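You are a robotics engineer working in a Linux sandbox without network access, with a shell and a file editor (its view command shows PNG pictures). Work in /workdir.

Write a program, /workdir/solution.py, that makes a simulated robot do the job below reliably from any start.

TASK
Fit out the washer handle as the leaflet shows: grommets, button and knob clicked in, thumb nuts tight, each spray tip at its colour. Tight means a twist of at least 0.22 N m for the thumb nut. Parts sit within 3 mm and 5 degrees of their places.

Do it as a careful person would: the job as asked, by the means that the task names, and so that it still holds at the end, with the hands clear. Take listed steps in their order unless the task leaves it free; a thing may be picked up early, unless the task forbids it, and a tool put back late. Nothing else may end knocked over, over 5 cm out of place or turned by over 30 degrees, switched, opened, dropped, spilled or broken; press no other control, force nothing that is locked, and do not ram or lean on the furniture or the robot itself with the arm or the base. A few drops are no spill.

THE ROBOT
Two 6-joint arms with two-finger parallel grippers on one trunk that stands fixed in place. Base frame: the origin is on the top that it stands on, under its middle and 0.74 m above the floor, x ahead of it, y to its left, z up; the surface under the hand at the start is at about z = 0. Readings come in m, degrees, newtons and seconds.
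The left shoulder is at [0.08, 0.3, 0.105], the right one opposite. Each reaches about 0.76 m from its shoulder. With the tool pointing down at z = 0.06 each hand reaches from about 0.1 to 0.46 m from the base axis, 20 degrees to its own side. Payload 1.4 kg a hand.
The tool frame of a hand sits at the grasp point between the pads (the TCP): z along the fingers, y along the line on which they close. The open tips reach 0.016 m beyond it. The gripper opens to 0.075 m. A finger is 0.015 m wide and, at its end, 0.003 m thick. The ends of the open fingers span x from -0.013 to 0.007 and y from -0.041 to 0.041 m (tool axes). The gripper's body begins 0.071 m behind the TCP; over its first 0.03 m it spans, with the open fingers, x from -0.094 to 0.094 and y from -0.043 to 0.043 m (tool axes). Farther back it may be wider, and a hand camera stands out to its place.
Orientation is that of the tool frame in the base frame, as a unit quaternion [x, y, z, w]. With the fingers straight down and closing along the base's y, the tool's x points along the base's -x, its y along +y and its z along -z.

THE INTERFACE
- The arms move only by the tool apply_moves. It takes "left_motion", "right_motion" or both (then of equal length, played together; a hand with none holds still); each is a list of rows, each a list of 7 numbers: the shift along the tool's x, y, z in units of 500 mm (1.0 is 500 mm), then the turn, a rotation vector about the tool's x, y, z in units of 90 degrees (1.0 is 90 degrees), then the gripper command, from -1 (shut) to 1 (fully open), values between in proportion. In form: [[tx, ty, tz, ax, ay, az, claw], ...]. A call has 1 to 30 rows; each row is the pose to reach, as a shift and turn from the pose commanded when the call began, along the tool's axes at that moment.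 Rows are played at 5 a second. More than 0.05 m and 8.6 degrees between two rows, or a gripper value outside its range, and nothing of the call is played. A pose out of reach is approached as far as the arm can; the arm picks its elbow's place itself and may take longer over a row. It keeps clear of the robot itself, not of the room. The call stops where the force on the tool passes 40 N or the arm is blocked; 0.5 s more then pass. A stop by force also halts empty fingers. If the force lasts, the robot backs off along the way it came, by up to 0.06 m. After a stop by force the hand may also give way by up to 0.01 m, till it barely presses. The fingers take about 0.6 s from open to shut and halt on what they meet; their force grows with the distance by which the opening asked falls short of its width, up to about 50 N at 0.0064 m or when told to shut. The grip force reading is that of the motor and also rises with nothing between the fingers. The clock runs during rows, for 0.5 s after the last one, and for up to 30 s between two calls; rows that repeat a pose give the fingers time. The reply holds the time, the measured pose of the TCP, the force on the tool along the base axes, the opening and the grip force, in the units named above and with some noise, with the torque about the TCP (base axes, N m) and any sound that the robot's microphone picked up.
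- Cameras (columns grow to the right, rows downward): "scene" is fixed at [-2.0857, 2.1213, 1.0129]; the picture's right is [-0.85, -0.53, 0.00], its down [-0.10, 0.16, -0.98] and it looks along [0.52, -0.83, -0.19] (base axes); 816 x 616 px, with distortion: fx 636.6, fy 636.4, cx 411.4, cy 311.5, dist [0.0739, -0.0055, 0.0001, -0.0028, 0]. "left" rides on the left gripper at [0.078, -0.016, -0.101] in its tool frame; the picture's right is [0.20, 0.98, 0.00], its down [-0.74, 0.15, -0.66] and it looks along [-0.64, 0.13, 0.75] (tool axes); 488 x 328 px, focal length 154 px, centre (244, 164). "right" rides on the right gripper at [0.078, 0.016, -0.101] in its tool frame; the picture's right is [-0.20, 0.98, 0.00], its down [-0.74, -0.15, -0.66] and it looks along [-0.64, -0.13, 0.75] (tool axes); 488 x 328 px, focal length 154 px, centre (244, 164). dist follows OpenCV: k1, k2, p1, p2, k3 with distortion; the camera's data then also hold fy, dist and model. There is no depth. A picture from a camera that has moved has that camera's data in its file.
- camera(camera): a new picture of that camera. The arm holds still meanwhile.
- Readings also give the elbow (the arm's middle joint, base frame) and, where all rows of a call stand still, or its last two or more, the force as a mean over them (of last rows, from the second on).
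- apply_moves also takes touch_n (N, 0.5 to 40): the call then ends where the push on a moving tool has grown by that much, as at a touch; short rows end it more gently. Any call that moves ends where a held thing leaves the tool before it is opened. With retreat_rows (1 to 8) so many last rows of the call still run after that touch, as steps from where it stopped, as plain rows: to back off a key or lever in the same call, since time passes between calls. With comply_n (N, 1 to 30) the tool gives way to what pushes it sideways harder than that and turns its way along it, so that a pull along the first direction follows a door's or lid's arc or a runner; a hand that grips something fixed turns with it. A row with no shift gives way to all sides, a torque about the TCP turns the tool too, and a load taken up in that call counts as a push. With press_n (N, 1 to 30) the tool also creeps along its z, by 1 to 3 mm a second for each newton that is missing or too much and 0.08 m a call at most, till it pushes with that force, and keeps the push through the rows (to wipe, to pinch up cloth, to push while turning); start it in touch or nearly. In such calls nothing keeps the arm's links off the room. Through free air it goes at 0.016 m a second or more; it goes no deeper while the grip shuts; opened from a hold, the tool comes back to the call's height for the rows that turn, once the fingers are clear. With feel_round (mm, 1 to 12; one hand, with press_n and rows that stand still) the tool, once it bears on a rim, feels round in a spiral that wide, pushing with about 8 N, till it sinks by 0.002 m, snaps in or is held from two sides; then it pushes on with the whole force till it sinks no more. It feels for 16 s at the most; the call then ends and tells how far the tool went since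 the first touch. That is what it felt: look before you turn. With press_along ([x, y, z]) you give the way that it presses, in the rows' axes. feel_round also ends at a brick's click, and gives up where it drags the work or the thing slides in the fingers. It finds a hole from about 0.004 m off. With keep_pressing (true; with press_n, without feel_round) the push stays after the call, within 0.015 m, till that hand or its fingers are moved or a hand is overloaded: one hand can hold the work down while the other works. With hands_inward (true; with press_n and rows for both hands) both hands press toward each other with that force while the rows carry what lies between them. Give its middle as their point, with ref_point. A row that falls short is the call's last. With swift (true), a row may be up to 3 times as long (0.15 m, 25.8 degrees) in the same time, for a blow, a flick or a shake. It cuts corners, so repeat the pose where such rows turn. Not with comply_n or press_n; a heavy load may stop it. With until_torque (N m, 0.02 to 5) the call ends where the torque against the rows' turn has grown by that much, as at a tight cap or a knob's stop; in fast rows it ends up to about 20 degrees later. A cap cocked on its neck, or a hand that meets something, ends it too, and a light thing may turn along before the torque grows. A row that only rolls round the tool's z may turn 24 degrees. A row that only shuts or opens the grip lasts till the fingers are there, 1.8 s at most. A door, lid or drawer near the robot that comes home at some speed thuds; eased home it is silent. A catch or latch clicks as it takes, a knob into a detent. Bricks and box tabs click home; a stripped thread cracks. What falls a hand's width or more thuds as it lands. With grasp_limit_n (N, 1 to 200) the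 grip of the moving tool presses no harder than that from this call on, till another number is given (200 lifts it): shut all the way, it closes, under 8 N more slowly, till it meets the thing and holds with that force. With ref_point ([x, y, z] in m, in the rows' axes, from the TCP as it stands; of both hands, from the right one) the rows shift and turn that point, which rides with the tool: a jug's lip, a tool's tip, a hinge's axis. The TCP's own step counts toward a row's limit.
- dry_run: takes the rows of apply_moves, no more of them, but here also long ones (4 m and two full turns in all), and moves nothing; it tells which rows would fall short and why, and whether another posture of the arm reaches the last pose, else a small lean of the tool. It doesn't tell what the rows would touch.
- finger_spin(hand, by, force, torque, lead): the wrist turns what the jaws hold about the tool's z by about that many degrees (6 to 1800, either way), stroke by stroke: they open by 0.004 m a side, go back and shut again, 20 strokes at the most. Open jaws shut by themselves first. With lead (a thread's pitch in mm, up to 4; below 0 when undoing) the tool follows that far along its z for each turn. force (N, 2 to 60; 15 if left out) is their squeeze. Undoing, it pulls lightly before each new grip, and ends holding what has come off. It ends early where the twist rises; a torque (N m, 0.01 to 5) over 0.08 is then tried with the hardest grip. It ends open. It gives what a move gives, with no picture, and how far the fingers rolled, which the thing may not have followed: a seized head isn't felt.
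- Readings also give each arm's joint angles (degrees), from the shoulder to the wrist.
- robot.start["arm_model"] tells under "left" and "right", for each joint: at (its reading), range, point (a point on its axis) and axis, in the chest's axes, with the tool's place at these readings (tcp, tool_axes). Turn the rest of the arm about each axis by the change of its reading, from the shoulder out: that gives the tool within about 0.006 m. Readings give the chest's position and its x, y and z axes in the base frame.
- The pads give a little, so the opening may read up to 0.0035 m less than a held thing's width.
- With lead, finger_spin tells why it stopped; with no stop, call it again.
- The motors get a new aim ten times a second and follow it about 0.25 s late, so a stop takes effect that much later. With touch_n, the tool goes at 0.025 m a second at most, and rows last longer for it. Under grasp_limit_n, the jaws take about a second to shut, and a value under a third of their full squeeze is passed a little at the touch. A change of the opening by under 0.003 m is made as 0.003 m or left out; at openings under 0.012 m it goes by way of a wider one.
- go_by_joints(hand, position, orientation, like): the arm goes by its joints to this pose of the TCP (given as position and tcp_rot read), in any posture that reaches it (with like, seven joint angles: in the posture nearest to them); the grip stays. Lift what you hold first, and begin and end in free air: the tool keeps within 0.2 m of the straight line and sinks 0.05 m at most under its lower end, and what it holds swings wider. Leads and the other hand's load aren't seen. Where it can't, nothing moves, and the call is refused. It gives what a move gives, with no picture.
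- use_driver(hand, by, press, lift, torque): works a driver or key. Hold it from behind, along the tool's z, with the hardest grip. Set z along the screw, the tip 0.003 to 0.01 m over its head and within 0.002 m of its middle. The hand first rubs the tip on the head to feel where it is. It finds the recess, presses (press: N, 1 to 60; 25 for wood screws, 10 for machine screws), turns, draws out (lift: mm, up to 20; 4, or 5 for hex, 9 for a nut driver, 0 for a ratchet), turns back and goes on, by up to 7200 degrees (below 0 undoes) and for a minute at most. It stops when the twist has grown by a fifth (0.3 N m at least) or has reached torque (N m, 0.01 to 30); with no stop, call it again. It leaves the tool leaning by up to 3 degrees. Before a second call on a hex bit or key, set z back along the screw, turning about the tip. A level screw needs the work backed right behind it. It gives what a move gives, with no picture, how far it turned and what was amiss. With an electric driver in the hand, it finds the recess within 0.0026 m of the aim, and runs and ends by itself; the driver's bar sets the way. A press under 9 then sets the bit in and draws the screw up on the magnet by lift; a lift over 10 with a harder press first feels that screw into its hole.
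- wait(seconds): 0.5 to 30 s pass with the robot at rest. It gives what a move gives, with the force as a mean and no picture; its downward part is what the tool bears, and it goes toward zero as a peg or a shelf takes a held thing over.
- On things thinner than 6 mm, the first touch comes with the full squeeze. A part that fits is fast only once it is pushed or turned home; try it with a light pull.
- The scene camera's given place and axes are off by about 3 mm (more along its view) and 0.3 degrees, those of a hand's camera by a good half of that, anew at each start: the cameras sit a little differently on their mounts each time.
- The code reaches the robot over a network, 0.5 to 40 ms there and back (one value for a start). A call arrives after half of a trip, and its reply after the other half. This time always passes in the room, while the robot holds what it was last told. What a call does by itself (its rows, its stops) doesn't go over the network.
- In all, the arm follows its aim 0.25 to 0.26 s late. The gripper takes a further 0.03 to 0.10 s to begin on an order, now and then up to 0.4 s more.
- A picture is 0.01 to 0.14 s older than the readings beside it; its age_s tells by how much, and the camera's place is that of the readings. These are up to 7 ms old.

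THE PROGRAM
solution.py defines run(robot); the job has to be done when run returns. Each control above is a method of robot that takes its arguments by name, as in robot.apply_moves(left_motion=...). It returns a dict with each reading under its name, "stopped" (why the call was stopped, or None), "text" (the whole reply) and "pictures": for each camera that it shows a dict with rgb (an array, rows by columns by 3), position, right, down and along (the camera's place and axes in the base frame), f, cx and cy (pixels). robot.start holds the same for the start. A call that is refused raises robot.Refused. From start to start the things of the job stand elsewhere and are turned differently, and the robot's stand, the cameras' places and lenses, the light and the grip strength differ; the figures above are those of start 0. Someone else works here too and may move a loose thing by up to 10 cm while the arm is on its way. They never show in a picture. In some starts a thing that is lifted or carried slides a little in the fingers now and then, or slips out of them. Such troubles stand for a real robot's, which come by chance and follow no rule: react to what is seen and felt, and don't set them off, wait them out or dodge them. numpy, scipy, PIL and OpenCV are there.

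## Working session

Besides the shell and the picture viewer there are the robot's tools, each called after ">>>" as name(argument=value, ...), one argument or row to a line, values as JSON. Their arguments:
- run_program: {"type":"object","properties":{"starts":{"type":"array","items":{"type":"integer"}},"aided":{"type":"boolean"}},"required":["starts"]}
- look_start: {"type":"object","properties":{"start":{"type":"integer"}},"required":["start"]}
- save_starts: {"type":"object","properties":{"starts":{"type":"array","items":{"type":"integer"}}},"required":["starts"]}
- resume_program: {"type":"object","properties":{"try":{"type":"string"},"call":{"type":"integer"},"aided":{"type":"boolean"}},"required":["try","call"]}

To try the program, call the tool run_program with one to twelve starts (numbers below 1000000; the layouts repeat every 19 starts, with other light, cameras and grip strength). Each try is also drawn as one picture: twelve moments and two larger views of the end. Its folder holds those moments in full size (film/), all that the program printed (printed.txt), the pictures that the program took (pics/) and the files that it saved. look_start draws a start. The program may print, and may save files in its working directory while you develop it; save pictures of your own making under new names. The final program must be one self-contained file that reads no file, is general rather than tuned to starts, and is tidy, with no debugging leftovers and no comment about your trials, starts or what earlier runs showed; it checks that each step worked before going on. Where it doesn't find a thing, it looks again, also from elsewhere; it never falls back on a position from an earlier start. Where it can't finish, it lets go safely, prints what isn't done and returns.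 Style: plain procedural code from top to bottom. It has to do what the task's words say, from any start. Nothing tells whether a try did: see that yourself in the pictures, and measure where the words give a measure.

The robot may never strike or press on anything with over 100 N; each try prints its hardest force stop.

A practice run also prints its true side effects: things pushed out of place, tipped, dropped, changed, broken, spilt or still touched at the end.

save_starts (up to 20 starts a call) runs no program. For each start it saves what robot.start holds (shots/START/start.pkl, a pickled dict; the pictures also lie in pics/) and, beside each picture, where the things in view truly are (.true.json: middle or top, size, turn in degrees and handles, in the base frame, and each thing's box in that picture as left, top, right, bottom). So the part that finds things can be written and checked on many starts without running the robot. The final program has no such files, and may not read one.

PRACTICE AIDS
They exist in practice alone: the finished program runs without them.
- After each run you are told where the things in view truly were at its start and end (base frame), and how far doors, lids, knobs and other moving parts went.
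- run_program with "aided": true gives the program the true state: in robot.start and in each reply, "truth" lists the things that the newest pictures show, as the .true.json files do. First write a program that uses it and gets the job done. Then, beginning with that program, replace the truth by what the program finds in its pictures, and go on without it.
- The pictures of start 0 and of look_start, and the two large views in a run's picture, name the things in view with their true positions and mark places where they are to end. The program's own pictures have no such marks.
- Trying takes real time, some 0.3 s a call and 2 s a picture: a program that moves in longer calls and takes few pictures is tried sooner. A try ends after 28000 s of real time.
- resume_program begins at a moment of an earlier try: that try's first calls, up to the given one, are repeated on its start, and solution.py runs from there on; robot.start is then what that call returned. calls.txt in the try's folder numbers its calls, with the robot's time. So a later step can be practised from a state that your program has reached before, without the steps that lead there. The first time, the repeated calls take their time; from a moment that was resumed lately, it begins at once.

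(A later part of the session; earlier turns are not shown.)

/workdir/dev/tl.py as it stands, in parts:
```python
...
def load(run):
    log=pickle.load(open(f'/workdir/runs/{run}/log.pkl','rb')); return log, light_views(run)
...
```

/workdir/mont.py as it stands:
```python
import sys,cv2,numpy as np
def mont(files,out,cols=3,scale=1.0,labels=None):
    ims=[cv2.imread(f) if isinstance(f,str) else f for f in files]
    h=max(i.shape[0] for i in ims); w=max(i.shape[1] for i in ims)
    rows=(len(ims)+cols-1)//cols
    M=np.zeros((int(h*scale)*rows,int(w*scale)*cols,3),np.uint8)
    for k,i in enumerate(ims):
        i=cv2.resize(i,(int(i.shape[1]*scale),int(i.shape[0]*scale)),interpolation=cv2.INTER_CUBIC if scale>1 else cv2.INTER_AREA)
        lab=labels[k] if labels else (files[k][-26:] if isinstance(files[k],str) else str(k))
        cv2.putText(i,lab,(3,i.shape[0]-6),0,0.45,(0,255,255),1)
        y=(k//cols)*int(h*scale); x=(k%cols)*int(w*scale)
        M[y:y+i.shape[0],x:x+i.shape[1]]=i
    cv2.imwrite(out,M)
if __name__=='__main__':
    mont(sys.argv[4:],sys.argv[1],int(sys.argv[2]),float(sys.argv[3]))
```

```bash
cd /workdir; cat src/p8_run.py; cat src/p3_start.py
```

```text
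# ---------------------------------------------------------------- the job, step by step


def glance(part, slant=0.0):
    """A picture of a part that has just been worked on, if the hand's camera sees it at a slant from where it is."""
    views = views_of(middle_of(part), part.kind.radius, [look(arm) for arm in job.arms if not arm.parked])
    return [view for view in views if norm(unit(view.pose[:3, 3] - middle_of(part))[:2]) > slant]


def fasten(part):
    """Check a part that has been put in its seat, and push or turn it home if it needs that."""
    kind = part.kind
    if kind not in CLICKING or not snapped():
        if kind is NUT or kind in CLICKING and part.pushes < 2:
            rise = check_seat(part, glance(part), 0.009 if kind is NUT else 0.004)
        else:
            rise = check_seat(part, glance(part, 0.22))
        if rise is None:
            examine(part)
        elif kind is NUT:
            part.fitted = tighten(part)
        elif (part.pushes >= 2 and rise < 0.001) if kind in CLICKING else rise < 0.0022:
            part.fitted = True
        elif kind.turns != 1:
            push_home(part)
    if part.fitted or kind in CLICKING and snapped():
        part.pose, part.fitted = part.seat, True


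def loose_like(part):
    """The loose parts whose places are known and that would do for this part's seat, the plainest first."""
    alike = [other for other in job.parts if other.kind is part.kind and not other.fitted and other.pose is not None
             and (other is part or not in_seat(other))]
    return sorted(alike, key=lambda other: (tilt_of(other.pose) > 3 * DEG) + norm(middle_of(other) - part.seat[:3, 3]))


def exchange(part, other):
    for name in ("pose", "last", "sure"):
        vars(part)[name], vars(other)[name] = vars(other)[name], vars(part)[name]


def choose_move(part):
    """Of like parts, take the one that is easiest to bring to this seat. Gives the plan for it."""
    best = None
    for other in loose_like(part):
        exchange(part, other)
        move = plan_move(part)
        exchange(part, other)
        if move and (best is None or move.cost < best[0].cost):
            best = move, other
        if best and best[0].cost < 4:
            break
    if best:
        exchange(part, best[1])
    return best and best[0]


def find_again(part):
    """Search for parts that went missing: near where they were, and for this one farther and farther round."""
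    for lost in job.parts:
        if lost.pose is None and lost.last is not None:
            place, lost.last = lost.last, None
            search_near(place)
    for regions in (BESIDE_HANDLE, ROUND_HANDLE, OUTSKIRTS, BESIDE_HANDLE + ROUND_HANDLE):
        if not loose_like(part):
            take_stock(regions)
    return bool(loose_like(part))


def carry(part, move):
    """Pick a part up and take it to its seat or to the next stopover."""
    arm = move.arm
    if pick_up(part, move):
        job.heard.clear()
        part.pushes, part.turned = 0, 0.0
        if not (set_down(arm, move.stopovers) if move.stopovers else insert(arm)):
            put_aside(arm)


def out_of_time():
    return job.reply["clock"] > 6000


def bring_home(part):
    """Fit one part, whatever has become of it."""
    job.heard.clear()
    stuck = 0
    for attempt in range(20):
        note(end=True)
        if job.shaken:
            realign()
        if part.fitted or out_of_time() or not find_again(part):
            return
        if part.pose is not None and in_seat(part) and stuck < (1 if part.kind.turns == 1 else 4):
            fasten(part)
            stuck += 1
            continue
        move = choose_move(part)
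        if move is None:
            note("NO PLAN", part.kind.name)
            other = loose_like(part)[0]
            if other.sure and attempt > 2:
                return
            search_near(middle_of(other)) if other.sure else examine(other)
        elif not part.sure:
            examine(part)
        elif part.kind is NUT and stuck:
            return
        else:
            stuck = 0
            carry(part, move)


def inspect():
    """Look the handle over once more and strike off the parts that are no longer in their places."""
    views = survey(spots_in((-0.08, 0.09), (-0.17, 0.18)), 1.6)
    for part in job.parts:
        if part.fitted and part.kind is not GROMMET:
            note(part.kind.name)
            rise = check_seat(part, views_of(middle_of(part), part.kind.radius, views))
            part.fitted = rise is not None and rise < 0.0025
            if rise is None:
                lose(part)
    note(end=True)


def ready_for(part):
    """Whether what lies under a part is in place."""
    return all(other.fitted for other in job.parts[:job.parts.index(part)] if norm((other.seat - part.seat)[:2, 3]) < 0.001)


def run(robot):
    views = begin(robot)
    if not views:
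        print("Nothing is done: the handle was not found.")
        return
    take_stock(BESIDE_HANDLE, views)
    views.clear()
    for _ in range(3):
        for part in job.parts:
            if not part.fitted and ready_for(part):
                bring_home(part)
                note("==", part.kind.name, part.fitted, round(job.reply["clock"]), end=True)
        inspect()
        if all(part.fitted for part in job.parts):
            break
    for arm in job.arms:
        put_aside(arm)
        park(arm)
    missing = [part.kind.name for part in job.parts if not part.fitted]
    print("Not done: " + ", ".join(missing) + "." if missing else "All parts are fitted.")
# ---------------------------------------------------------------- the hand's shape and the room round it

# A finger from its tip up: height in the tool frame, its far edge and its thickness.
FINGER = np.array([(0.016, -0.006, 0.003), (0.011, -0.011, 0.0036), (0.004, -0.017, 0.0048), (-0.004, -0.022, 0.006),
                   (-0.013, -0.028, 0.0075), (-0.026, -0.042, 0.013), (-0.04, -0.06, 0.019), (-0.05, -0.098, 0.024),
                   (-0.07, -0.098, 0.024)])
FINGER_NEAR, FINGER_END = 0.0075, 0.016
FINGER_OUTLINES = [(-1, [(0.0075, 0.0129, -0.0287), (0.0075, 0.0072, -0.0138), (0.0075, 0.0036, 0.0112)]),
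                   (-1, [(0.0075, 0.0030, 0.0127), (0.0075, 0.0007, 0.0131)]),
                   (-1, [(0.0031, 0, 0.0154), (-0.0103, 0, 0.0115), (-0.0163, 0, 0.0046), (-0.0246, 0, -0.0121)]),
                   (1, [(-0.0178, 0, 0.0022), (-0.0064, 0, 0.0141), (0.0009, 0, 0.0165)]),
                   (1, [(0.0075, -0.0008, 0.0126), (0.0075, 0.0018, 0.0138)]),
                   (1, [(0.0075, 0.0033, 0.0109), (0.0075, 0.0059, -0.0112), (0.0075, 0.0101, -0.0232)])]
# The room that the robot itself keeps free round an arm's foot, from the middle of that foot.
ARM_FOOT = [box(-0.045, 0.045, -0.105, 0.105, 0, 0.06), drum(0.052, 0, 0.1)]


def finger_edges(side, width):
    edges = []
    for sign, outline in FINGER_OUTLINES:
        points = ((np.array(outline) + [-0.0002, width / 2, -0.0005]) * [1, sign * side, 1])[::-side]
        edges += [segment(a, b, 0.003 if len(outline) > 2 else 0.0007) for a, b in zip(points, points[1:])]
    return with_contrast(np.vstack(edges), (-1, -1, -1))


def free_of_hand(arm, width):
    """Which pixels of the hand's camera look past the hand."""
    camera = Record(pose=camera_mount(arm), f=job.focal, centre=(np.array(job.picture_size[::-1]) - 1) / 2)
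    pieces = [list(itertools.product((-0.094, 0.008), (-0.05, 0.05), (-0.066, -0.1))),
              list(itertools.product((-0.075, -0.012), (-0.034, 0.034), (-0.1, -0.13))),
              list(itertools.product((-0.098, 0.008), (-0.025, 0.025), (-0.056, -0.07)))]
    for sign, k in itertools.product((-1, 1), range(len(FINGER) - 1)):
        pieces.append([(x, sign * (width / 2 + y), z) for z, far, thick in FINGER[k:k + 2]
                       for x in (far, FINGER_NEAR) for y in (0, thick)])
    hand = np.zeros(job.picture_size, np.uint8)
    for piece in pieces:
        cv2.fillConvexPoly(hand, cv2.convexHull(np.rint(project(camera, np.array(piece))[0]).astype(np.int32)), 1)
    hand[:1] = hand[-1:] = hand[:, :1] = hand[:, -1:] = 1
    return cv2.dilate(hand, np.ones((5, 5), np.uint8)) == 0


@functools.lru_cache(64)
def hand_balls(side, width):
    """Balls (x, y, z, radius) that cover the hand, in the tool frame."""
    balls = []
    for sign, (z, far, thick) in itertools.product((-1, 1), FINGER):
        for x in np.linspace(far, FINGER_NEAR, 2 + int((FINGER_NEAR - far) / (0.006 + thick))):
            balls += [(x, sign * (width / 2 + y), z, 0) for y in (0, thick)]
    balls += [(x, y, -0.078, 0.016) for x in (-0.08, -0.044, -0.008) for y in (-0.03, 0, 0.03)]
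    balls += [(x + 0.0042 * s, (0.0206 * s - y) * side, z, 0.003) for s in (-1, 1)
              for x, y, z in ((0.0943, 0.0193, -0.0865), (0.1097, 0.0224, -0.1045))]
    balls += [(-0.044, 0, z, 0.036) for z in (-0.11, -0.14, -0.17, -0.2)]
    return np.array(balls + [(0.088, -0.018 * side, -0.11, 0.018), (0.04, -0.01 * side, -0.115, 0.01)])


def surroundings(arm, without=None):
    """The solids that an arm has to keep clear of."""
    other = job.right if arm is job.left else job.left
    solids = [BENCH] + FIXTURE + POSTS + BACKDROP + job.unexplored
    solids += placed([drum(0.04, 0, 0.1, x=0.06, y=0.3 * arm.side), drum(0.08, 0, 0.45, x=0.06, y=0.3 * other.side),
                      box(0.015, 0.105, 0.3 * other.side - 0.11, 0.3 * other.side + 0.11, 0, 0.06),
                      drum(0.07, 0, 0.05), drum(0.04, 0, 0.9)], base_frame(arm.model))
    for part in job.parts:
        if part.pose is not None and part is not without and part is not arm.held:
            solids += placed(part.kind.solids, part.pose)
    return solids


def gap_of(balls, radii, solids, limit=0.05):
    """The least distance, up to a limit, from each row of balls to any of the solids."""
    gaps = np.full(balls.shape[:-1], limit)
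    low, high = balls - (radii + limit)[..., None], balls + (radii + limit)[..., None]
    least, most = low.reshape(-1, 3).min(0, initial=9), high.reshape(-1, 3).max(0, initial=-9)
    for solid in solids:
        middle, half = (solid.low + solid.high) / 2, (solid.high - solid.low) / 2
        if solid.pose is not None:
            middle, half = apply(solid.pose, middle), np.abs(solid.pose[:3, :3]) @ half
        a, b = middle - half, middle + half
        if (a > most).any() or (b < least).any():
            continue
        near = (low[..., 2] < b[2]) & (low[..., 1] < b[1]) & (high[..., 1] > a[1])
        near &= (low[..., 0] < b[0]) & (high[..., 0] > a[0])
        if near.any():
            gaps[near] = np.minimum(gaps[near], distance_to(solid, balls[near]) - np.broadcast_to(radii, near.shape)[near])
    return gaps.min(-1)


def spread_over(poses, points):
    return np.einsum("nij,pj->npi", poses[:, :3, :3], points[:, :3]) + poses[:, None, :3, 3]


def own_room(arm, q, hand):
    """The room between the hand and its own arm, as the robot reckons it from the joints, and the elbow's place."""
    upper, fore, wrist = [Rotation.from_euler("ZY", np.c_[q[:, 0], q[:, 1:k].sum(1)]) for k in (2, 3, 4)]
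    shoulder, upward = np.c_[0.02 * np.cos(q[:, 0]), 0.02 * np.sin(q[:, 0]), 0.105 + 0 * q[:, 0]], upper.apply(UP)
    elbow = shoulder + UPPER_ARM * upward
    poses = np.zeros((len(q), 4, 4))
    poses[:, :3, :3] = (wrist * Rotation.from_euler("XZ", q[:, 4:])).as_matrix()
    poses[:, :3, 3] = elbow + fore.apply(FOREARM) - WRIST_LINK * wrist.apply(UP)
    balls = spread_over(poses, HAND_LINK + hand[:, :3] @ FINGERS_DOWN)
    along = np.clip(np.sum((balls - shoulder[:, None]) * upward[:, None], -1), 0, UPPER_ARM)
    gaps = (norm(balls - shoulder[:, None] - along[..., None] * upward[:, None]) - hand[:, 3]).min(1) - 0.048
    return np.minimum(gaps, gap_of(balls, hand[:, 3], ARM_FOOT, 0.001)), elbow + [0.06, 0.3 * arm.side, 0]


def room(arm, poses, width, solids, load=None, limit=0.03, tips=0.0):
    """The room that the hand, its load and the arm's links have in each of the tool poses.

    The fingers' ends may come nearer to what lies under them, by the length given as tips.
    """
    hand = hand_balls(arm.side, width)
    count = len(hand)
    if load is not None:
        hand = np.vstack([hand, np.c_[load, np.zeros(len(load))]])
    own, elbow = own_room(arm, np.nan_to_num(rough_joints(arm, poses)), hand)
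    balls, elbow = spread_over(poses, hand), apply(base_frame(arm.model), elbow)
    forearm = elbow[:, None] + np.linspace(0, 0.9, 7)[:, None] * (balls[:, count - 3] - elbow)[:, None]
    balls[:, :count, 2] += tips * np.clip((hand[:count, 2] + 0.03) / 0.03, 0, 1)
    gaps = gap_of(np.hstack([balls, forearm]), np.r_[hand[:, 3], [0.035] * 7], solids, limit)
    return np.minimum(gaps, np.where(own > 0, limit, own))


def load_of(arm):
    return None if arm.held is None else apply(arm.grip, arm.held.kind.skin)


# ---------------------------------------------------------------- going from place to place


def raised(q, rise, draw=0.0):
    """Joint angles with the wrist higher and drawn in, the tool leaning only where it has to."""
    x, _, z = rot_y(q[1]) @ [0, 0, UPPER_ARM] + rot_y(q[1] + q[2]) @ FOREARM + [-draw, 0, rise]
    a, b = UPPER_ARM, norm(FOREARM)
    x = min(x, np.sqrt(max(max(a + b - 0.012, np.hypot(x + draw, z - rise)) ** 2 - z * z, 0.01)))
    d = min(np.hypot(x, z), a + b - 1e-4)
    q1 = np.arctan2(x, z) - np.arccos((a * a + d * d - b * b) / (2 * a * d))
    q2 = np.pi - np.arccos((a * a + b * b - d * d) / (2 * a * b)) - np.arctan2(FOREARM[0], FOREARM[2])
    return np.clip([q[0], q1, q2, q[1] + q[2] + q[3] - q1 - q2, q[4], q[5]], JOINT_LOW, JOINT_HIGH)


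def poses_of(arm, path):
    return np.array([arm.fix @ true_chain(arm, q, 0.0)[2] for q in path])


def joint_line(arm, a, b):
    step = step_between(*poses_of(arm, [a, b]))
    count = int(max(norm(step[:3]) / 0.04, np.abs(b - a).max() / (7 * DEG), norm(step[3:]) / (7 * DEG))) + 1
    return [a + (b - a) * (k + 1) / count for k in range(count)]


def lifting(q, rise):
    return [raised(q, h) for h in (0.008, 0.018, 0.032, 0.055, 0.085, 0.12) if h < rise - 0.005] + [raised(q, rise)]


def travel(arm, goal, width=None, margin=0.02):
    """Go to a pose over whatever stands in the way: straight up, across and straight down."""
    end = joints_for(arm, goal)
    if joint_room(end) < -2 * DEG:
        return False
    if arm.calls > 50:
        anchor(arm)
    end, solids, best = np.clip(end, JOINT_LOW, JOINT_HIGH), surroundings(arm), (-1.0, None)
    heights = [tool_pose(arm)[2, 3], goal[2, 3]]
    widest = arm.width if width is None else max(width, arm.width)
    for draw, height in itertools.product((0, 0.08), (0.0, 0.07, 0.09, 0.11, 0.13, 0.15, 0.18, 0.22)):
        up = [arm.q] + lifting(arm.q, max(height - heights[0], 0))
        down = lifting(end, max(height - heights[1], 0))[::-1] + [end]
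        middle = raised((up[-1] + down[0]) / 2, 0, draw)
        across = [up[-1]] + joint_line(arm, up[-1], middle) + joint_line(arm, middle, down[0])
        gap = room(arm, poses_of(arm, across), widest, solids, load_of(arm)).min()
        if gap > best[0] + 0.002:
            best = gap, up[1:], across[1:] + down[1:]
        if gap >= margin:
            break
    if best[0] < min(0.004, room(arm, poses_of(arm, [arm.q, end]), widest, solids).min() - 0.002):
        return False
    aims, count = with_friction(arm, best[1] + best[2]), len(best[1])
    if width is not None and count > 1:
        return play(arm, aims[:count]) and play(arm, aims[count:] + aims[-1:], width)
    return play(arm, aims + aims[-1:], width)


def park(arm):
    """Draw an arm back over its own side, where it is in nobody's way."""
    if not arm.parked:
        arm.parked = travel(arm, base_frame(arm.model) @ frame([0.24, 0.5 * arm.side, 0.17],
                                                               tool_axes(25 * DEG * arm.side, 12 * DEG)))


def use(arm):
    """Make way for an arm. Gives whether the other one is out of its way."""
    other = job.right if arm is job.left else job.left
    park(other)
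    arm.parked = False
    return other.parked


# ---------------------------------------------------------------- choosing where to look from


def view_poses(arm, targets, count, ranges):
    """Random reachable tool poses from which the camera has one of the targets in sight."""
    random, base = job.random, base_frame(arm.model)
    aims = targets[random.integers(len(targets), size=count)]
    bearing = aims - apply(base, [0.06, 0.3 * arm.side, 0])
    bearing = np.arctan2(bearing[:, 1], bearing[:, 0])
    angles = np.c_[bearing, random.uniform([-25, -20, -110], [25, 40, 110], (count, 3)) * DEG]
    axes = (Rotation.from_euler("ZY", angles[:, [0, 2]] * [1, -1]) * Rotation.from_euler("XZ", angles[:, [1, 3]] * [0.6, 1]))
    poses = np.tile(np.eye(4), (count, 1, 1))
    poses[:, :3, :3] = axes.as_matrix() @ FINGERS_DOWN
    rays = unit(np.c_[random.uniform([-0.9, -0.8], [0.9, -0.1], (count, 2)), np.ones(count)])
    sights = apply(arm.mount, rays * random.uniform(*ranges, (count, 1)))
    poses[:, :3, 3] = aims - np.einsum("nij,nj->ni", poses[:, :3, :3], sights)
    return poses[joint_room(rough_joints(arm, poses)) > 4 * DEG]


def sharpness(cameras, free, targets):
    """Pixels per millimetre with which each camera sees each target; zero where it doesn't."""
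    local = np.einsum("nji,ntj->nti", cameras[:, :3, :3], targets - cameras[:, None, :3, 3])
    depth = np.maximum(local[..., 2], 1e-3)
    pixels = local[..., :2] / depth[..., None] * job.focal + np.array(job.picture_size[::-1]) / 2
    roomy = Record(free=cv2.erode(free.astype(np.uint8), np.ones((25, 25), np.uint8)) > 0)
    return in_sight(roomy, pixels, depth) * job.focal / 1000 / np.sqrt(depth * norm(local))


def best_view(arms, targets, merit, ranges=(0.15, 0.3), count=1200):
    """The arm and the tool pose whose view of the targets has the most merit."""
    best = (0.0, None, None)
    for arm in arms:
        poses = view_poses(arm, targets, count, ranges)
        cameras = poses @ arm.mount
        quality = sharpness(cameras, free_of_hand(arm, arm.width), targets)
        solids, order = surroundings(arm), np.argsort(-merit(arm, poses, quality))
        for k in range(0, len(order), 40):
            batch = order[k:k + 40]
            clear = batch[room(arm, poses[batch], OPEN_WIDTH, solids, load_of(arm)) > 0.022][:8]
            for n in clear:
                quality[n, hidden(targets, cameras[n, :3, 3], FIXTURE)] = 0
            if len(clear):
                values = merit(arm, poses[clear], quality[clear]) * (1.0 if not arm.parked else 0.85)
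                if values.max() > best[0]:
                    best = values.max(), arm, poses[clear[values.argmax()]]
                break
    return best


def look_from(arm, pose):
    return look(arm) if pose is not None and use(arm) and travel(arm, pose) else None


# ---------------------------------------------------------------- getting ready


def go_unsighted(arm, position, axes):
    """Move high over the bench by the readings alone."""
    q = solve_joints(arm.side, frame(position, axes))
    if joint_room(q) > 0:
        play(arm, [raised(arm.q, max(0.15 - chain(arm.side, arm.q)[2][2, 3], 0)), q, q], 0.0)


def find_bearings(arm):
    """Find the panel with this arm's camera and calibrate the arm on it. Gives the views."""
    labels = np.array([[LABEL_X, y, PANEL_Z] for _, y in TIP_HOLES] + [[-0.09, y, PANEL_Z] for y in (-0.15, 0, 0.15)])
    other = job.right if arm is job.left else job.left
    for attempt in range(6):
        if other.sightings:
            arm.mean[:5] = arm.model[:5] = other.model[:5]
            _, _, pose = best_view([arm], labels, lambda a, poses, seen: np.minimum(seen, 0.7).sum(1), (0.22, 0.35))
            if pose is None or not use(arm) or not travel(arm, pose, 0.0):
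                continue
        else:
            x, y, heading = [(0.28, 0.15, -15), (0.24, 0.25, -10), (0.24, 0.05, -25)][attempt % 3]
            go_unsighted(arm, [x - 0.04 * (attempt // 3), y * arm.side, 0.15], tool_axes(heading * DEG * arm.side, 3 * DEG))
        views = [find_panel(arm)]
        if views[0]:
            break
    else:
        return []
    set_grip(arm, OPEN_WIDTH)

    def novelty(arm, poses, seen):
        apart = norm(rough_joints(arm, poses)[:, None] - np.array([sighting[0] for sighting in arm.sightings])).min(1)
        return np.minimum(seen, 0.9).sum(1) * np.minimum(apart / (0.5 + 0.25 * len(arm.sightings)), 1)

    for _ in range(4):
        _, _, pose = best_view([arm], labels, novelty)
        view = look_from(arm, pose)
        if view:
            sight_fingers(view)
            views.append(view)
    recalibrate(arm, views)
    return views


def begin(robot):
    """Clear the view and calibrate both arms. Gives their views, or none if the handle was not found."""
    picture = robot.start["pictures"]["left"]
    job.robot, job.random, job.focal = robot, np.random.default_rng(0), picture["f"]
    job.picture_size, job.parts = picture["rgb"].shape[:2], make_parts()
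    job.heard, job.unexplored = [], [box(-0.3, 0.3, -0.6, 0.6, 0, 0.095)]
    job.board, job.shaken = np.eye(4), False
    job.left, job.right = job.arms = make_arm("left", 1), make_arm("right", -1)
    take_readings(robot.start)
    for arm in job.arms:
        arm.aim = arm.q
        go_unsighted(arm, [0.24, 0.5 * arm.side, 0.17], tool_axes(25 * DEG * arm.side, 12 * DEG))
    job.right.parked = True
    left = find_bearings(job.left)
    right = find_bearings(job.right) if left else []
    return left + right if right else []


def survey(spots, need=1.3):
    """Look until every spot has been seen well enough. Gives the views."""
    lack, views = np.full(len(spots), need), []
    for _ in range(14):
        wanted = lack > 0.25
        if not wanted.any():
            break
        gain, arm, pose = best_view(job.arms, spots[wanted], lambda arm, poses, seen: np.minimum(
            np.minimum(seen, 0.8) * (seen > 0.42), lack[wanted]).sum(1), (0.2, 0.32))
        if gain < 0.012 * len(spots):
            break
        view = look_from(arm, pose)
        if view:
            if arm.width > 0.07 and len(arm.finger_sightings) < 8:
                sight_fingers(view)
            seen = sharpness(view.pose[None], view.free, spots)[0] * ~hidden(spots, view.pose[:3, 3], FIXTURE)
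            lack -= np.minimum(seen, 0.8) * (seen > 0.42)
            views.append(view)
    return views


def spots_in(xs, ys):
    """A grid of places just over the bench, the board and the panel."""
    spots = np.array([(x, y, 0.0) for x in np.arange(*xs, 0.03) for y in np.arange(*ys, 0.03)])
    spots[:, 2] = floor_under(spots) + 0.01
    return spots[gap_of(spots[:, None], np.zeros(1), BACKDROP) > 0]


def floor_under(points):
    """The height of the bench or the fixture under each point."""
    height = np.zeros(points.shape[:-1])
    for solid in FIXTURE:
        over = np.all((points[..., :2] > solid.low[:2]) & (points[..., :2] < solid.high[:2]), -1)
        height = np.where(over, np.maximum(height, solid.high[2]), height)
    return height
```

```bash
cd /workdir; cat dev/r4.py dev/e9.py dev/e11.py dev/tp.py; cat exp.sh build.sh; cat dev/full.py; ls dev
```

```text
exec(open('tl.py').read())
R=pickle.load(open('../runs/020_start17/dry.pkl','rb')); arm=job.right; arm.model[:]=0; hand=hand_balls(-1,0.032); last=None
for y,z,h,p,r,xs,t in R:
    m=re.search(r'row (\d+): ([^;]*)',t); P=np.array([frame([x,y,z],tool_axes(h*DEG,p*DEG,r*DEG)) for x in xs]); q=solve_joints(-1,P)
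    own=own_room(arm,np.nan_to_num(q),hand)[0]; ok=(own>0)&(joint_room(q)>0); mine=xs[np.argmin(ok)] if not ok.all() else 0
    if (y,z,h)!=last: print('\n',y,z,'%4d'%h,end=': ')
    last=(y,z,h); print('%3.0f%s/%3.0f%s'%(xs[int(m[1])-1]*1e3 if m else 0,'b' if m and 'body' in m[2] else 'j' if m else ' ',mine*1e3,'j' if mine and joint_room(q)[np.argmin(ok)]<=0 else 'b'),end='  ')
def experiment(robot):
    picture = robot.start["pictures"]["left"]
    job.robot, job.heard = robot, []
    job.left, job.right = job.arms = make_arm("left", 1), make_arm("right", -1)
    take_readings(robot.start); arm=job.right; arm.aim=arm.q
    play(arm,[solve_joints(-1,frame([0.25,-0.3,0.12],tool_axes(0)))]*2,0.032)
    R=[]; first=True
    for y,z in ((-0.296,0.035),(-0.2,0.02),(-0.296,0.02),(-0.39,0.02)):
      for heading in (-90,-60,-30,0,30,60,90):
        for pitch,roll in ((-30,0),(-15,0),(0,0),(15,0),(0,15),(0,-15)):
            xs=np.arange(0.175,0.06,-0.004); P=[frame([x,y,z],tool_axes(heading*DEG,pitch*DEG,roll*DEG)) for x in xs]
            S=inverse(chain(-1,arm.aim)[2]); rows=[np.r_[(S@T)[:3,3]/0.5,turn_of((S@T)[:3,:3])/(np.pi/2),arm.claw].tolist() for T in P]
            r=robot.r.dry_run(right_motion=rows); R.append((y,z,heading,pitch,roll,xs,r['text']))
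            if first: print(r['text'][:900],list(r.keys())); first=False
    pickle.dump(R,open('dry.pkl','wb'))
LIGHT=[]
import re
def experiment(robot):
    job.robot, job.heard, job.shaken = robot, [], False
    job.left, job.right = job.arms = make_arm("left", 1), make_arm("right", -1)
    take_readings(robot.start)
    for a in job.arms: a.aim=a.q
    R=[]
    def sweep(arm,name,P,xs):
        S=inverse(chain(arm.side,arm.aim)[2]); rows=[np.r_[(S@T)[:3,3]/0.5,turn_of((S@T)[:3,:3])/(np.pi/2),arm.claw].tolist() for T in P]
        r=robot.r.dry_run(**{arm.name+'_motion':rows}); m=re.search(r'row (\d+): ([^;]*)',r['text']); R.append((name,P,r['text']))
        return ('%.0f %s'%(xs[int(m[1])-1]*1e3,m[2][-14:]) if m else 'ok')
    for park in (solve_joints(-1,frame([0.24,-0.5,0.17],tool_axes(-25*DEG,12*DEG))), solve_joints(-1,frame([0.08,-0.62,0.17],tool_axes(-80*DEG,12*DEG)))):
        play(job.right,[raised(job.right.q,0.06),park,park]); print('park',(job.right.q/DEG).round())
        arm=job.left
        q=solve_joints(1,frame([0.22,-0.2,0.16],tool_axes(-72*DEG,40*DEG))); play(arm,[raised(arm.q,0.08),q,q],0.034)
        for y in (-0.34,-0.296,-0.25,-0.2):
            out=[]
            for pitch,turned in ((42,0),(55,0),(42,-25),(42,25),(42,90)):
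                xs=np.arange(0.19,0.07,-0.004)[:30]; P=[frame([x,y,0.025],tool_axes(np.arctan2(y-0.3,x-0.06),pitch*DEG)@rot_z(turned*DEG)) for x in xs]
                out.append(sweep(arm,'left',P,xs))
            print(y,out)
    pickle.dump(R,open('dry.pkl','wb'))
from harness import *; library(globals())
def note(*a,**k): pass
def world(run):
    V=load_views(run); h=V[-1].handle[0] if V[-1].handle else V[0].handle[0]
    job.left,job.right=job.arms=make_arm('left',1),make_arm('right',-1); job.unexplored=[]; job.board=np.eye(4)
    for a in job.arms:
        a.model[:2]=-np.array(h['centre'][:2])+[0.024,0]; a.width=0.075
    for v in V: v.arm=job.arms[v.name=='right']; v.maps=None
    V=[v for v in V if v.tag!='close']; balance_colours(V); job.parts=make_parts()
    find_parts(V,BESIDE_HANDLE)
if __name__=='__main__':
  for run in [r for r in RUNS if len(sys.argv)<2 or r.split('start')[1] in sys.argv[1:]]:
    t0=time.time(); world(run); out=[]; t1=time.time(); T=pickle.load(open(f'/workdir/runs/{run}/truth.pkl','rb'))
    for p in job.parts:
        if p.pose is None: out.append('MISSING '+p.kind.name); continue
        t=min([t for t in T if t['name'] in p.kind.name] or [dict(at=np.zeros(3),tilt=0)],key=lambda t:norm(t['at']-middle_of(p))); e=(middle_of(p)-t['at'])*1000; tl=tilt_of(p.pose)/DEG
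        if norm(e)>5.5 or abs(tl-t['tilt'])>6: out.append(f"ERR {p.kind.name} e{e.round()} tilt {tl:.0f}/{t['tilt']}")
    for p in job.parts:
        if not loose_like(p): continue
        m=choose_move(p); tl=tilt_of(p.pose)/DEG
        if m is None: out.append(f'{p.kind.name[:5]}{middle_of(p)[:2].round(2)} t{tl:.0f} NONE')
        elif m.stopovers or m.cost>5 or tl>8: out.append(f"{p.kind.name[:5]} t{tl:.0f} {m.arm.name[0]} {m.cost:.1f}"+(f" ->{m.stopovers[0].state[0]} t{tilt_of(m.stopovers[0].rest)/DEG:.0f}" if m.stopovers else ''))
        if p.kind is NUT:
            c,a,h,l=plan_strokes(p)
            if c>4: out.append(f'str {a.name[0]} {c:.1f} {l/DEG:.0f}')
        p.pose=p.seat; p.fitted=True
    print(run,job.left.model[:2].round(2),round(t1-t0),round(time.time()-t1),'s',out,flush=True)
#!/bin/bash
# exp.sh dev/eN.py [CAP]: make solution.py run an experiment with a frozen copy of the library
rm -rf /workdir/frozen; mkdir /workdir/frozen; cat /workdir/src/p*.py > /workdir/frozen/lib.py
cat > /workdir/solution.py <<F
import sys; sys.path.insert(0,'/workdir/dev')
from harness import *
import resource
CAP=${2:-2000}
exec(compile(open('/workdir/frozen/lib.py').read(),'lib.py','exec'))
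exec(compile(open('/workdir/dev/aid.py').read(),'aid.py','exec'))
exec(compile(open('/workdir/$1').read(),'$1','exec'))
def run(robot):
    r=Recorder(robot); t0=time.time()
    try: experiment(r)
    except Exception as e: print('CRASH',repr(e),[(os.path.basename(f.filename),f.lineno,f.name) for f in traceback.extract_tb(e.__traceback__)[1:]])
    finally:
        r.dump(); pickle.dump(LIGHT,open('light_views.pkl','wb')); print('cpu',round(time.process_time()-r.cpu),'wall',round(time.time()-t0),'MB',resource.getrusage(0).ru_maxrss>>10)
F
#!/bin/bash
# build.sh: the self-contained program, without the note() lines, in final.py
cat /workdir/src/p1*.py > /tmp/cat.py
for f in /workdir/src/p[2-9]*.py; do printf '\n\n' >> /tmp/cat.py; cat $f >> /tmp/cat.py; done
grep -vE '^\s*note\(' /tmp/cat.py > /workdir/final.py
python /workdir/dev/lint.py /workdir/final.py
_run=run
def out_of_time(): return job.reply['clock']>CAP
def experiment(robot):
    try: _run(robot)
    finally: note(end=True)
    T=[]
    for L in robot.truths[::-1][:14]:
        for t in L:
            if t['name'] in PART_NAMES and not any(o['name']==t['name'] and norm(np.array(o['centre'])-t['centre'])<0.008 for o in T): T.append(dict(t,at=to_work(t['centre'])))
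    bad=[]
    for p in job.parts if T else []:
        want=apply(p.seat,p.kind.middle); c=[t for t in T if t['name'] in p.kind.name]
        t=min(c,key=lambda t:norm(t['at']-want)) if c else None
        if t is None or norm(t['at']-want)>0.03: bad.append(p.kind.name+' unseen')
        elif norm((t['at']-want)[:2])>0.003 or abs((t['at']-want)[2])>0.002 or t['tilt']>3: bad.append('%s %s t%d'%(p.kind.name,((t['at']-want)*1e3).round(),t['tilt']))
    N=open('notes.txt').read()
    print('VERDICT',bad,{k:N.count(k) for k in ('pick ','enter ','NOT ENT','NO WAY','NO PLAN','STOP','OFF','SLIP','UNFIT','stock','examine','thud','pop') if N.count(k)})
__pycache__
aid.py
b1.py
ba.pkl
ba.py
ba2.pkl
ba2.py
ba3.py
base0.py
bias.py
col.py
data.py
dr.py
dr2.py
e1.py
e10.py
e11.py
e2.py
e3.py
e4.py
e5.py
e6.py
e7.py
e8.py
e9.py
ed.py
err.py
fr.py
fr2.py
fr3.py
fr4.py
fr5.py
full.py
harness.py
k1.py
kin0.py
lint.py
ov.py
pv.py
r2.py
r3.py
r4.py
rect.py
shape.py
shape2.py
show.py
shp.py
studs.py
su.py
t1.py
t17.py
t2.py
t3.py
t4.py
tc.py
tdry.py
tdry2.py
te.py
tf.py
th.py
tl.py
tm.py
tp.py
trace.py
ts.py
```

```bash
cd /workdir; cat show_truth.py; python - <<'E'
import json,glob,numpy as np
for s in range(19):
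    seen={}
    for f in glob.glob(f'shots/{s}/pics/*.true.json'):
        d=json.load(open(f))
        th=d if isinstance(d,list) else d.get('things',d)
        if s==0 and not seen: print(type(d), (th[0] if isinstance(th,list) else list(th.items())[0]))
        break
E
```

```text
import json,sys
for s in range(19):
    t=json.load(open(f'shots/{s}/pics/000_scene.true.json'))['things']
    print('== start',s)
    for o in t:
        if 'shirt' in o['name'] : continue
        print('  ',o['name'],o['centre'],o.get('size'),o.get('yaw'),o.get('tilt'),o.get('foot_top_z'), {k:v for k,v in o.items() if k not in('name','centre','size','yaw','tilt','foot_top_z','box')})
<class 'dict'> {'name': 'washer handle', 'centre': [0.289, 0.24, 0.037], 'size': [0.414, 0.287, 0.061], 'yaw': -90.0, 'tilt': 0, 'foot_top_z': [0.006, 0.067], 'box': [144, 390, 251, 428]}
```

```bash
cd /workdir; python - <<'E'
import json,glob,numpy as np
for s in range(19):
    T={}
    for f in sorted(glob.glob(f'shots/{s}/pics/*.true.json')):
        for o in json.load(open(f))['things']:
            T[(o['name'],tuple(np.round(o['centre'],2)))]=o
    out=[]
    for o in T.values():
        c=np.array(o['centre'])
        d=min(np.hypot(c[0]-0.06,c[1]-y) for y in (0.3,-0.3))
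        if d<0.135 or np.hypot(c[0],c[1])<0.14: out.append(f"{o['name']} {c.round(3)} t{o.get('tilt')} d{d*1e3:.0f}")
    h=[o for o in T.values() if o['name']=='washer handle'][0]
    print(s,len(T),h['centre'],out)
E
cd dev; python r4.py
```

```text
0 16 [0.289, 0.24, 0.037] []
1 16 [0.339, 0.09, 0.037] ['spray tip [ 0.131 -0.238  0.017] t0 d94']
2 16 [0.339, 0.09, 0.037] []
3 16 [0.339, -0.01, 0.037] ['thumb nut [0.15  0.276 0.009] t0 d93']
4 16 [0.339, 0.14, 0.037] []
5 16 [0.339, 0.09, 0.037] []
6 16 [0.339, 0.09, 0.037] ['spray tip [ 0.163 -0.288  0.017] t0 d104', 'grommet [ 0.15  -0.23   0.008] t0 d114']
7 16 [0.339, 0.09, 0.037] ['spray tip [ 0.161 -0.261  0.017] t0 d108']
8 16 [0.337, 0.095, 0.037] []
9 16 [0.339, 0.09, 0.037] []
10 16 [0.339, 0.19, 0.037] []
11 16 [0.34, 0.096, 0.037] []
12 16 [0.339, 0.14, 0.037] []
13 16 [0.339, 0.19, 0.037] []
14 16 [0.339, 0.04, 0.037] []
15 16 [0.339, -0.01, 0.037] ['hose hook [0.157 0.228 0.028] t0 d121']
16 16 [0.339, 0.09, 0.037] ['spray tip [ 0.124 -0.25   0.017] t180 d81']
17 16 [0.339, 0.09, 0.037] []
18 13 [0.289, 0.24, 0.037] []

 -0.296 0.035  -90: 155b/159b  163b/167b  167b/171b  167b/171b  175b/175b  151b/147b  
 -0.296 0.035  -60: 135b/135b  147b/151b  163b/163b  171b/175b  175b/175b  147b/151b  
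 -0.296 0.035  -30: 119b/159b  127b/163b  143b/147b  163b/167b  175b/175b  135b/139b  
 -0.296 0.035    0: 151b/175b  175b/175b  175b/175b  175b/175b  175b/175b  175b/175b  
 -0.296 0.035   30: 159b/175b  175b/175b  175b/175b  175b/175b  175b/175b  175b/175b  
 -0.296 0.035   60: 155b/175b  155b/171b  159b/163b  171b/175b  147b/151b  175b/175b  
 -0.296 0.035   90: 151b/155b  159b/163b  163b/171b  167b/171b  147b/147b  175b/175b  
 -0.2 0.02  -90: 151b/159b  159b/163b  159j/171j  175j/175j  175j/175j  143b/147b  
 -0.2 0.02  -60: 123b/127b  127b/127b  127b/135b  131b/143b  147b/151b  115b/127b  
 -0.2 0.02  -30: 111b/127b  115b/123b  123b/123b  131b/135b  135b/135b  115b/119b  
 -0.2 0.02    0:  99b/119b  103b/115b  107b/111b  119b/119b  111b/115b  107b/111b  
 -0.2 0.02   30:  91b/107b   91b/171b   95b/175b  175b/175b  175b/175b   99b/107b  
 -0.2 0.02   60:  95b/147b  151b/175b  175b/175b  175b/175b  163b/175b  175b/175b  
 -0.2 0.02   90: 111b/155b  139b/159b  143b/159b  147b/151b  115b/139b  175b/175b  
 -0.296 0.02  -90: 155b/155b  163b/167b  167b/171b  167b/171b  175b/175b  147b/151b  
 -0.296 0.02  -60: 123b/135b  147b/147b  159b/163b  171b/175b  171b/175b  147b/147b  
 -0.296 0.02  -30: 123b/159b  131b/167b  143b/147b  175b/167b  175b/175b  135b/139b  
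 -0.296 0.02    0: 155b/175b  175b/175b  175b/175b  175b/175b  175b/175b  175b/175b  
 -0.296 0.02   30: 163b/175b  175b/175b  175b/175b  175b/175b  175b/175b  175b/175b  
 -0.296 0.02   60: 163b/175b  155b/171b  155b/159b  167b/175b  147b/147b  175b/175b  
 -0.296 0.02   90: 147b/151b  155b/163b  159b/171b  163b/171b  147b/151b  175b/175b  
 -0.39 0.02  -90: 115b/139b  123b/131b  131b/131b  131b/139b  143b/155b  119b/127b  
 -0.39 0.02  -60: 103b/151b  131b/163b  151b/175b  167b/175b  175b/175b  131b/155b  
 -0.39 0.02  -30: 115b/159b  163b/175b  175b/175b  175b/175b  175b/175b  175b/175b  
 -0.39 0.02    0: 111b/167b  103b/175b  175b/175b  175b/175b  107b/111b  175b/175b  
 -0.39 0.02   30: 111b/127b  115b/123b  123b/127b  131b/135b  115b/119b  135b/143b  
 -0.39 0.02   60: 119b/127b  127b/131b  131b/139b  131b/143b  119b/127b  151b/155b  
 -0.39 0.02   90: 151b/159b  167b/163b  167b/171b  175j/175j  147b/151b  175b/175j  
```

```bash
cd /workdir/dev; python - <<'E'
import pickle
R=pickle.load(open('../runs/020_start17/dry.pkl','rb'))
for k in (0,13,14,100): print(R[k][:5]); print(R[k][6][:1500]); print()
E
cat harness.py aid.py tl.py
```

```text
(-0.296, 0.035, -90, -30, 0)
right hand would fall short: row 6, 7, 8, 9, 10, 11, 12, 13, 14, 15, 16, 17, 18, 19, 20, 21, 22, 23, 24, 25, 26, 27, 28, 29 (row 6: the arm would meet the robot's body; short by 0.007 m and 0.0 degrees; no clear posture reaches the last pose from here)

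(-0.296, 0.035, -30, -15, 0)
right hand would fall short: row 13, 14, 15, 16, 17, 18, 19, 20, 21, 22, 23, 24, 25, 26, 27, 28, 29 (row 13: the arm would meet the robot's body; short by 0.004 m and 0.0 degrees; no clear posture reaches the last pose from here)

(-0.296, 0.035, -30, 0, 0)
right hand would fall short: row 9, 10, 11, 12, 13, 14, 15, 16, 17, 18, 19, 20, 21, 22, 23, 24, 25, 26, 27, 28, 29 (row 9: the arm would meet the robot's body; short by 0.005 m and 0.0 degrees; no clear posture reaches the last pose from here)

(-0.296, 0.02, -30, 0, 15)
right hand would fall short: row 1, 2, 3, 4, 5, 6, 7, 8, 9, 10, 11, 12, 13, 14, 15, 16, 17, 18, 19, 20, 21, 22, 23, 24, 25, 26, 27, 28, 29 (row 1: the arm would meet the robot's body; short by 0.019 m and 5.0 degrees; no clear posture reaches the last pose from here)

import pickle, time, os, sys, traceback, numpy as np, cv2
np.set_printoptions(precision=4,suppress=True,linewidth=200)
class Recorder:
    """Logs calls and replies; keeps truth aside."""
    def __init__(s,robot):
        s.r=robot; s.Refused=robot.Refused; s.start=robot.start; s.log=[('start',{},s.pack(robot.start))]; s.truths=[]; s.note(robot.start); s.cpu=time.process_time()
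    def note(s,r):
        t=r.get('truth')
        if t: s.truths.append(t['things'] if isinstance(t,dict) else t)
    def pack(s,r):
        r=dict(r)
        if r.get('pictures'): r['pictures']={k:dict(p,rgb=None) for k,p in r['pictures'].items()}
        r['text']='\n'.join(l for l in r.get('text','').split('\n') if not l.startswith(('left','right','chest','truth','clock')))[:600]
        return r
    def __getattr__(s,name):
        def f(**k):
            try: r=getattr(s.r,name)(**k)
            except s.Refused as e:
                s.log.append((name,k,{'refused':str(e)})); raise
            s.log.append((name,k,s.pack(r))); s.note(r); return r
        return f
    def dump(s): pickle.dump(s.log,open('log.pkl','wb'))
def unpack(r):
    r=dict(r)
    if r.get('pictures'): r['pictures']={k:dict(p,rgb=cv2.imdecode(p['rgb'],1)) for k,p in r['pictures'].items()}
    return r
class Replay:
    class Refused(Exception): pass
    class End(BaseException): pass
    def __init__(s,run,stop=None):
        s.log=pickle.load(open(f'/workdir/runs/{run}/log.pkl','rb')); s.start=unpack(s.log[0][2]); s.i=0; s.stop=stop or len(s.log); s.truths=[]
        Recorder.note(s,s.start)
    def __getattr__(s,name):
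        def f(**k):
            s.i+=1
            if s.i>=s.stop: raise s.End()
            n,k0,r=s.log[s.i]
            if n!=name: print('DIVERGED',s.i,n,name); raise s.End()
            if 'refused' in r: raise s.Refused(r['refused'])
            Recorder.note(s,r); return unpack(r)
        return f
def library(g):
    import glob
    for f in sorted(glob.glob('/workdir/src/p*.py')): exec(compile(open(f).read(),f,'exec'),g)
def slim(view):
    d={k:v for k,v in vars(view).items() if k not in('arm','image') and not k.startswith('_')}
    d['name']=view.arm.name; d['png']=cv2.imencode('.png',view.image.astype('u1'))[1]; d['free']=cv2.imencode('.png',view.free.astype('u1'))[1]; d.pop('maps',None)
    return d
def fat(d):
    from types import SimpleNamespace as R
    v=R(**d); v.image=cv2.imdecode(v.png,1).astype('f4'); v.free=cv2.imdecode(v.free,0)>0; v.arm=R(name=v.name,side=1 if v.name=='left' else -1); return v
def load_views(run): return [fat(d) for d in pickle.load(open(f'/workdir/runs/{run}/views.pkl','rb'))]
def up(im): return np.ascontiguousarray(im[::-1,::-1,::-1]).astype('u1')
sys.path.insert(0,'/workdir')
from mont import mont
def overlay(v,P,k=2,col=(255,0,255),im=None):
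    if im is None: im=cv2.resize(np.ascontiguousarray(v.image[...,::-1]).astype('u1'),None,fx=k,fy=k,interpolation=cv2.INTER_CUBIC)
    Q=(P[:,:3]-v.pose[:3,3])@v.pose[:3,:3]; Q=Q[Q[:,2]>0.01]; p=((Q[:,:2]/Q[:,2:]*v.f+v.centre+0.5)*k-0.5).round().astype(int)
    p=p[(p[:,0]>=0)&(p[:,0]<im.shape[1]-1)&(p[:,1]>=0)&(p[:,1]<im.shape[0]-1)]
    im[p[:,1],p[:,0]]=col
    if k>=2: im[p[:,1]+1,p[:,0]]=col; im[p[:,1],p[:,0]+1]=col
    return im
def flip(im): return im[::-1,::-1].copy()
def crop(v,c,half,n=200,gamma=0.7):
    z=c-v.pose[:3,3]; z=z/np.linalg.norm(z); x=np.cross(z,[0,0,1.]); x/=np.linalg.norm(x); y=np.cross(z,x); a=np.linspace(-half,half,n)
    Q=(c+a[None,:,None]*x+a[:,None,None]*y-v.pose[:3,3])@v.pose[:3,:3]; p=(Q[...,:2]/np.maximum(Q[...,2:],1e-3)*v.f+v.centre).astype('f4')
    im=np.clip(cv2.remap(v.image,p[...,0],p[...,1],cv2.INTER_CUBIC),0,255)
    im=(255*(im[...,::-1]/255)**gamma).astype('u1').copy()
    def pix(P):
        d=P[:,:3]-v.pose[:3,3]; d=d*(np.linalg.norm(c-v.pose[:3,3])/(d@z))[:,None]
        return ((np.c_[d@x,d@y]+half)/(2*half)*(n-1)).round().astype(int)
    return im,pix
def dots(im,p,col=(255,0,255)):
    for x,y in p:
        if 0<=x<im.shape[1]-1 and 0<=y<im.shape[0]-1: im[y:y+2,x:x+2]=col
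    return im
RUNS=['012_start0']+['013_start%d'%s for s in (1,4,6,7,8,10,13,14,16,17)]

import glob
def pics(run):
    F=glob.glob(f'/workdir/runs/{run}/pics/*t.png')
    return sorted(F,key=lambda f:(int(os.path.basename(f).split('_')[0]),f))[2:]
def light_views(run):
    from types import SimpleNamespace as R
    V=[R(**d) for d in pickle.load(open(f'/workdir/runs/{run}/light_views.pkl','rb'))]
    for v,f in zip(V,pics(run)): v.file=f; v.maps=None
    return V
def loaded(v):
    v.image=cv2.imread(v.file)[...,::-1].astype('f4'); return v
class Rerun:
    """Replays a recorded try with its pictures, whatever the program asks."""
    class Refused(Exception): pass
    class End(BaseException): pass
    def __init__(s,run,stop=None):
        s.log=pickle.load(open(f'/workdir/runs/{run}/log.pkl','rb')); s.files=pics(run); s.i=0; s.k=0; s.stop=stop or len(s.log); s.truths=[]
        s.start=dict(s.log[0][2]); s.start['pictures']={k:dict(p,rgb=np.zeros((328,488,3),'u1')) for k,p in s.start['pictures'].items()}; Recorder.note(s,s.start)
    def __getattr__(s,name):
        def f(**k):
            s.i+=1
            if s.i>=s.stop: raise s.End()
            n,k0,r=s.log[s.i]
            if n!=name: print('DIVERGED',s.i,n,name); raise s.End()
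            if 'refused' in r: raise s.Refused(r['refused'])
            Recorder.note(s,r)
            if n=='camera':
                r=dict(r,pictures={c:dict(p,rgb=cv2.imread(s.files[s.k])[...,::-1].copy()) for c,p in r['pictures'].items()}); s.k+=1
            return r
        return f
_snapshot=snapshot
LIGHT=[]
def snapshot(arm):
    v=_snapshot(arm); v.light=dict(k=len(LIGHT),name=arm.name,call=len(job.robot.log)-1,f=v.f,centre=v.centre,width=v.width,q=v.q); LIGHT.append(v.light); return v
_look=look
def look(arm,learn=True):
    v=_look(arm,learn); v.light.update(pose=v.pose,fitted=v.fitted,white=arm.white,tool=tool_pose(arm),mount=camera_mount(arm),parts=[(p.kind.name,p.pose) for p in job.parts]); return v
def truth_raw(name):
    for t in job.robot.truths[::-1]:
        o=[x for x in t if x['name']==name]
        if o: return o
    return []
def to_work(p,h=None):
    h=h or truth_raw('washer handle')[0]
    return rot_z(-(h['yaw']+90)*DEG)@(np.array(p)-[h['centre'][0],h['centre'][1],0])+[0.024,0,0]
PART_NAMES=('spray tip','hose hook','gun holder','tip cleaner','grommet','thumb nut','stop button','soap knob')
LINE=[]
def note(*a,view=None,end=False,**k):
    if not hasattr(job,'robot'): return
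    if view is not None and k.get('fit'): view.light.setdefault('fits',[]).append((k['tag'],*k['fit']))
    LINE.extend(('['+' '.join('%.1f'%x for x in v)+']') if isinstance(v,np.ndarray) else str(v) for v in a)
    if end and LINE: open('notes.txt','a').write('#%d v%d '%(len(job.robot.log),len(LIGHT))+' '.join(LINE)+'\n'); LINE.clear()
from harness import *; library(globals())
import sys
def load(run):
    log=pickle.load(open(f'/workdir/runs/{run}/log.pkl','rb')); return log, light_views(run)
def things(r):
    t=r.get('truth') or []
    return t['things'] if isinstance(t,dict) else t
KINDS={k.name:k for k in TIPS+[CLEANER,GROMMET,NUT,BUTTON,KNOB,HOOK,HOLDER]}
def work_of(log):
    """base->work transform from the last true places of seated things"""
    P=[];H=None
    for n,k,r in log[::-1]:
        for t in things(r):
            if t['name']=='washer handle' and H is None: H=t
        if H: break
    R=rot_z(-(H['yaw']+90)*DEG); T=frame([0.024,0,0],R)@frame(-np.array([*H['centre'][:2],0]))
    seats=[apply(p.seat,p.kind.middle) for p in make_parts() if p.kind.turns!=1]; A=[];B=[]; got=set()
    for n,k,r in log[::-1][:400]:
        for t in things(r):
            p=apply(T,t['centre']); j=np.argmin(norm(seats-p))
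            if norm(seats[j]-p)<0.0035 and (j,tuple(t['centre'])) not in got: got.add((j,tuple(t['centre']))); A.append(p); B.append(seats[j])
    A,B=np.array(A),np.array(B); a=A-A.mean(0); b=B-B.mean(0); ang=np.arctan2(np.sum(a[:,0]*b[:,1]-a[:,1]*b[:,0]),np.sum(a[:,:2]*b[:,:2]))
    return frame(B.mean(0)*[1,1,0],rot_z(ang))@frame(-A.mean(0)*[1,1,0])@T
def true_near(log,call,W,name,at,limit=0.03):
    c=[t for t in things(log[call][2]) if t['name'] in name]
    t=min(c,key=lambda t:norm(apply(W,t['centre'])-at),default=None)
    return (apply(W,t['centre']),t['tilt']) if t and norm(apply(W,t['centre'])-at)<limit else (None,None)
def note(*a,**k): pass
job.left,job.right=job.arms=make_arm('left',1),make_arm('right',-1); job.unexplored=[]; job.picture_size=(328,488)
def revive(v):
    loaded(v); arm=job.arms[v.name=='right']; job.focal=v.f; arm.white=v.white; arm.model[MOUNT]=step_between(arm.mount,v.mount)
    v.arm=arm; v.free=free_of_hand(arm,v.width); v.maps=None
    v.known=[Record(kind=KINDS[n],pose=T) for n,T in v.parts if T is not None]; v.covers=solids_of(v.known)
    return v
def patch(v,c,radius,img=None,n=170):
    p,d=project(v,c); r=max(int((radius*1.25+0.012)*v.f/d),12); x,y=np.rint(p).astype(int); s=n/(2*r)
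    M=np.array([[-s,0,n/2+s*x],[0,-s,n/2+s*y]],float); im=cv2.warpAffine(v.image if img is None else img,M,(n,n),flags=cv2.INTER_CUBIC)
    if img is None: im=(255*(np.clip(im[...,::-1],0,255)/255)**0.65)
    else: im=np.dstack([im]*3)
    return im.astype('u1').copy(),lambda P:(P@M[:,:2].T+M[:,2]-0.5).round().astype(int)
def merit_tile(v,k,T,covers):
    im,pix=patch(v,apply(T,k.middle),k.radius); f=trace(v,k,T,covers,0.001)
    if f:
        for p,m in zip(pix(f.pixels),f.merit): dots(im,[p],(0,255,0) if m>0.4 else (0,200,255) if m>0.1 else (0,0,255))
    return im
job.board=np.eye(4)
```

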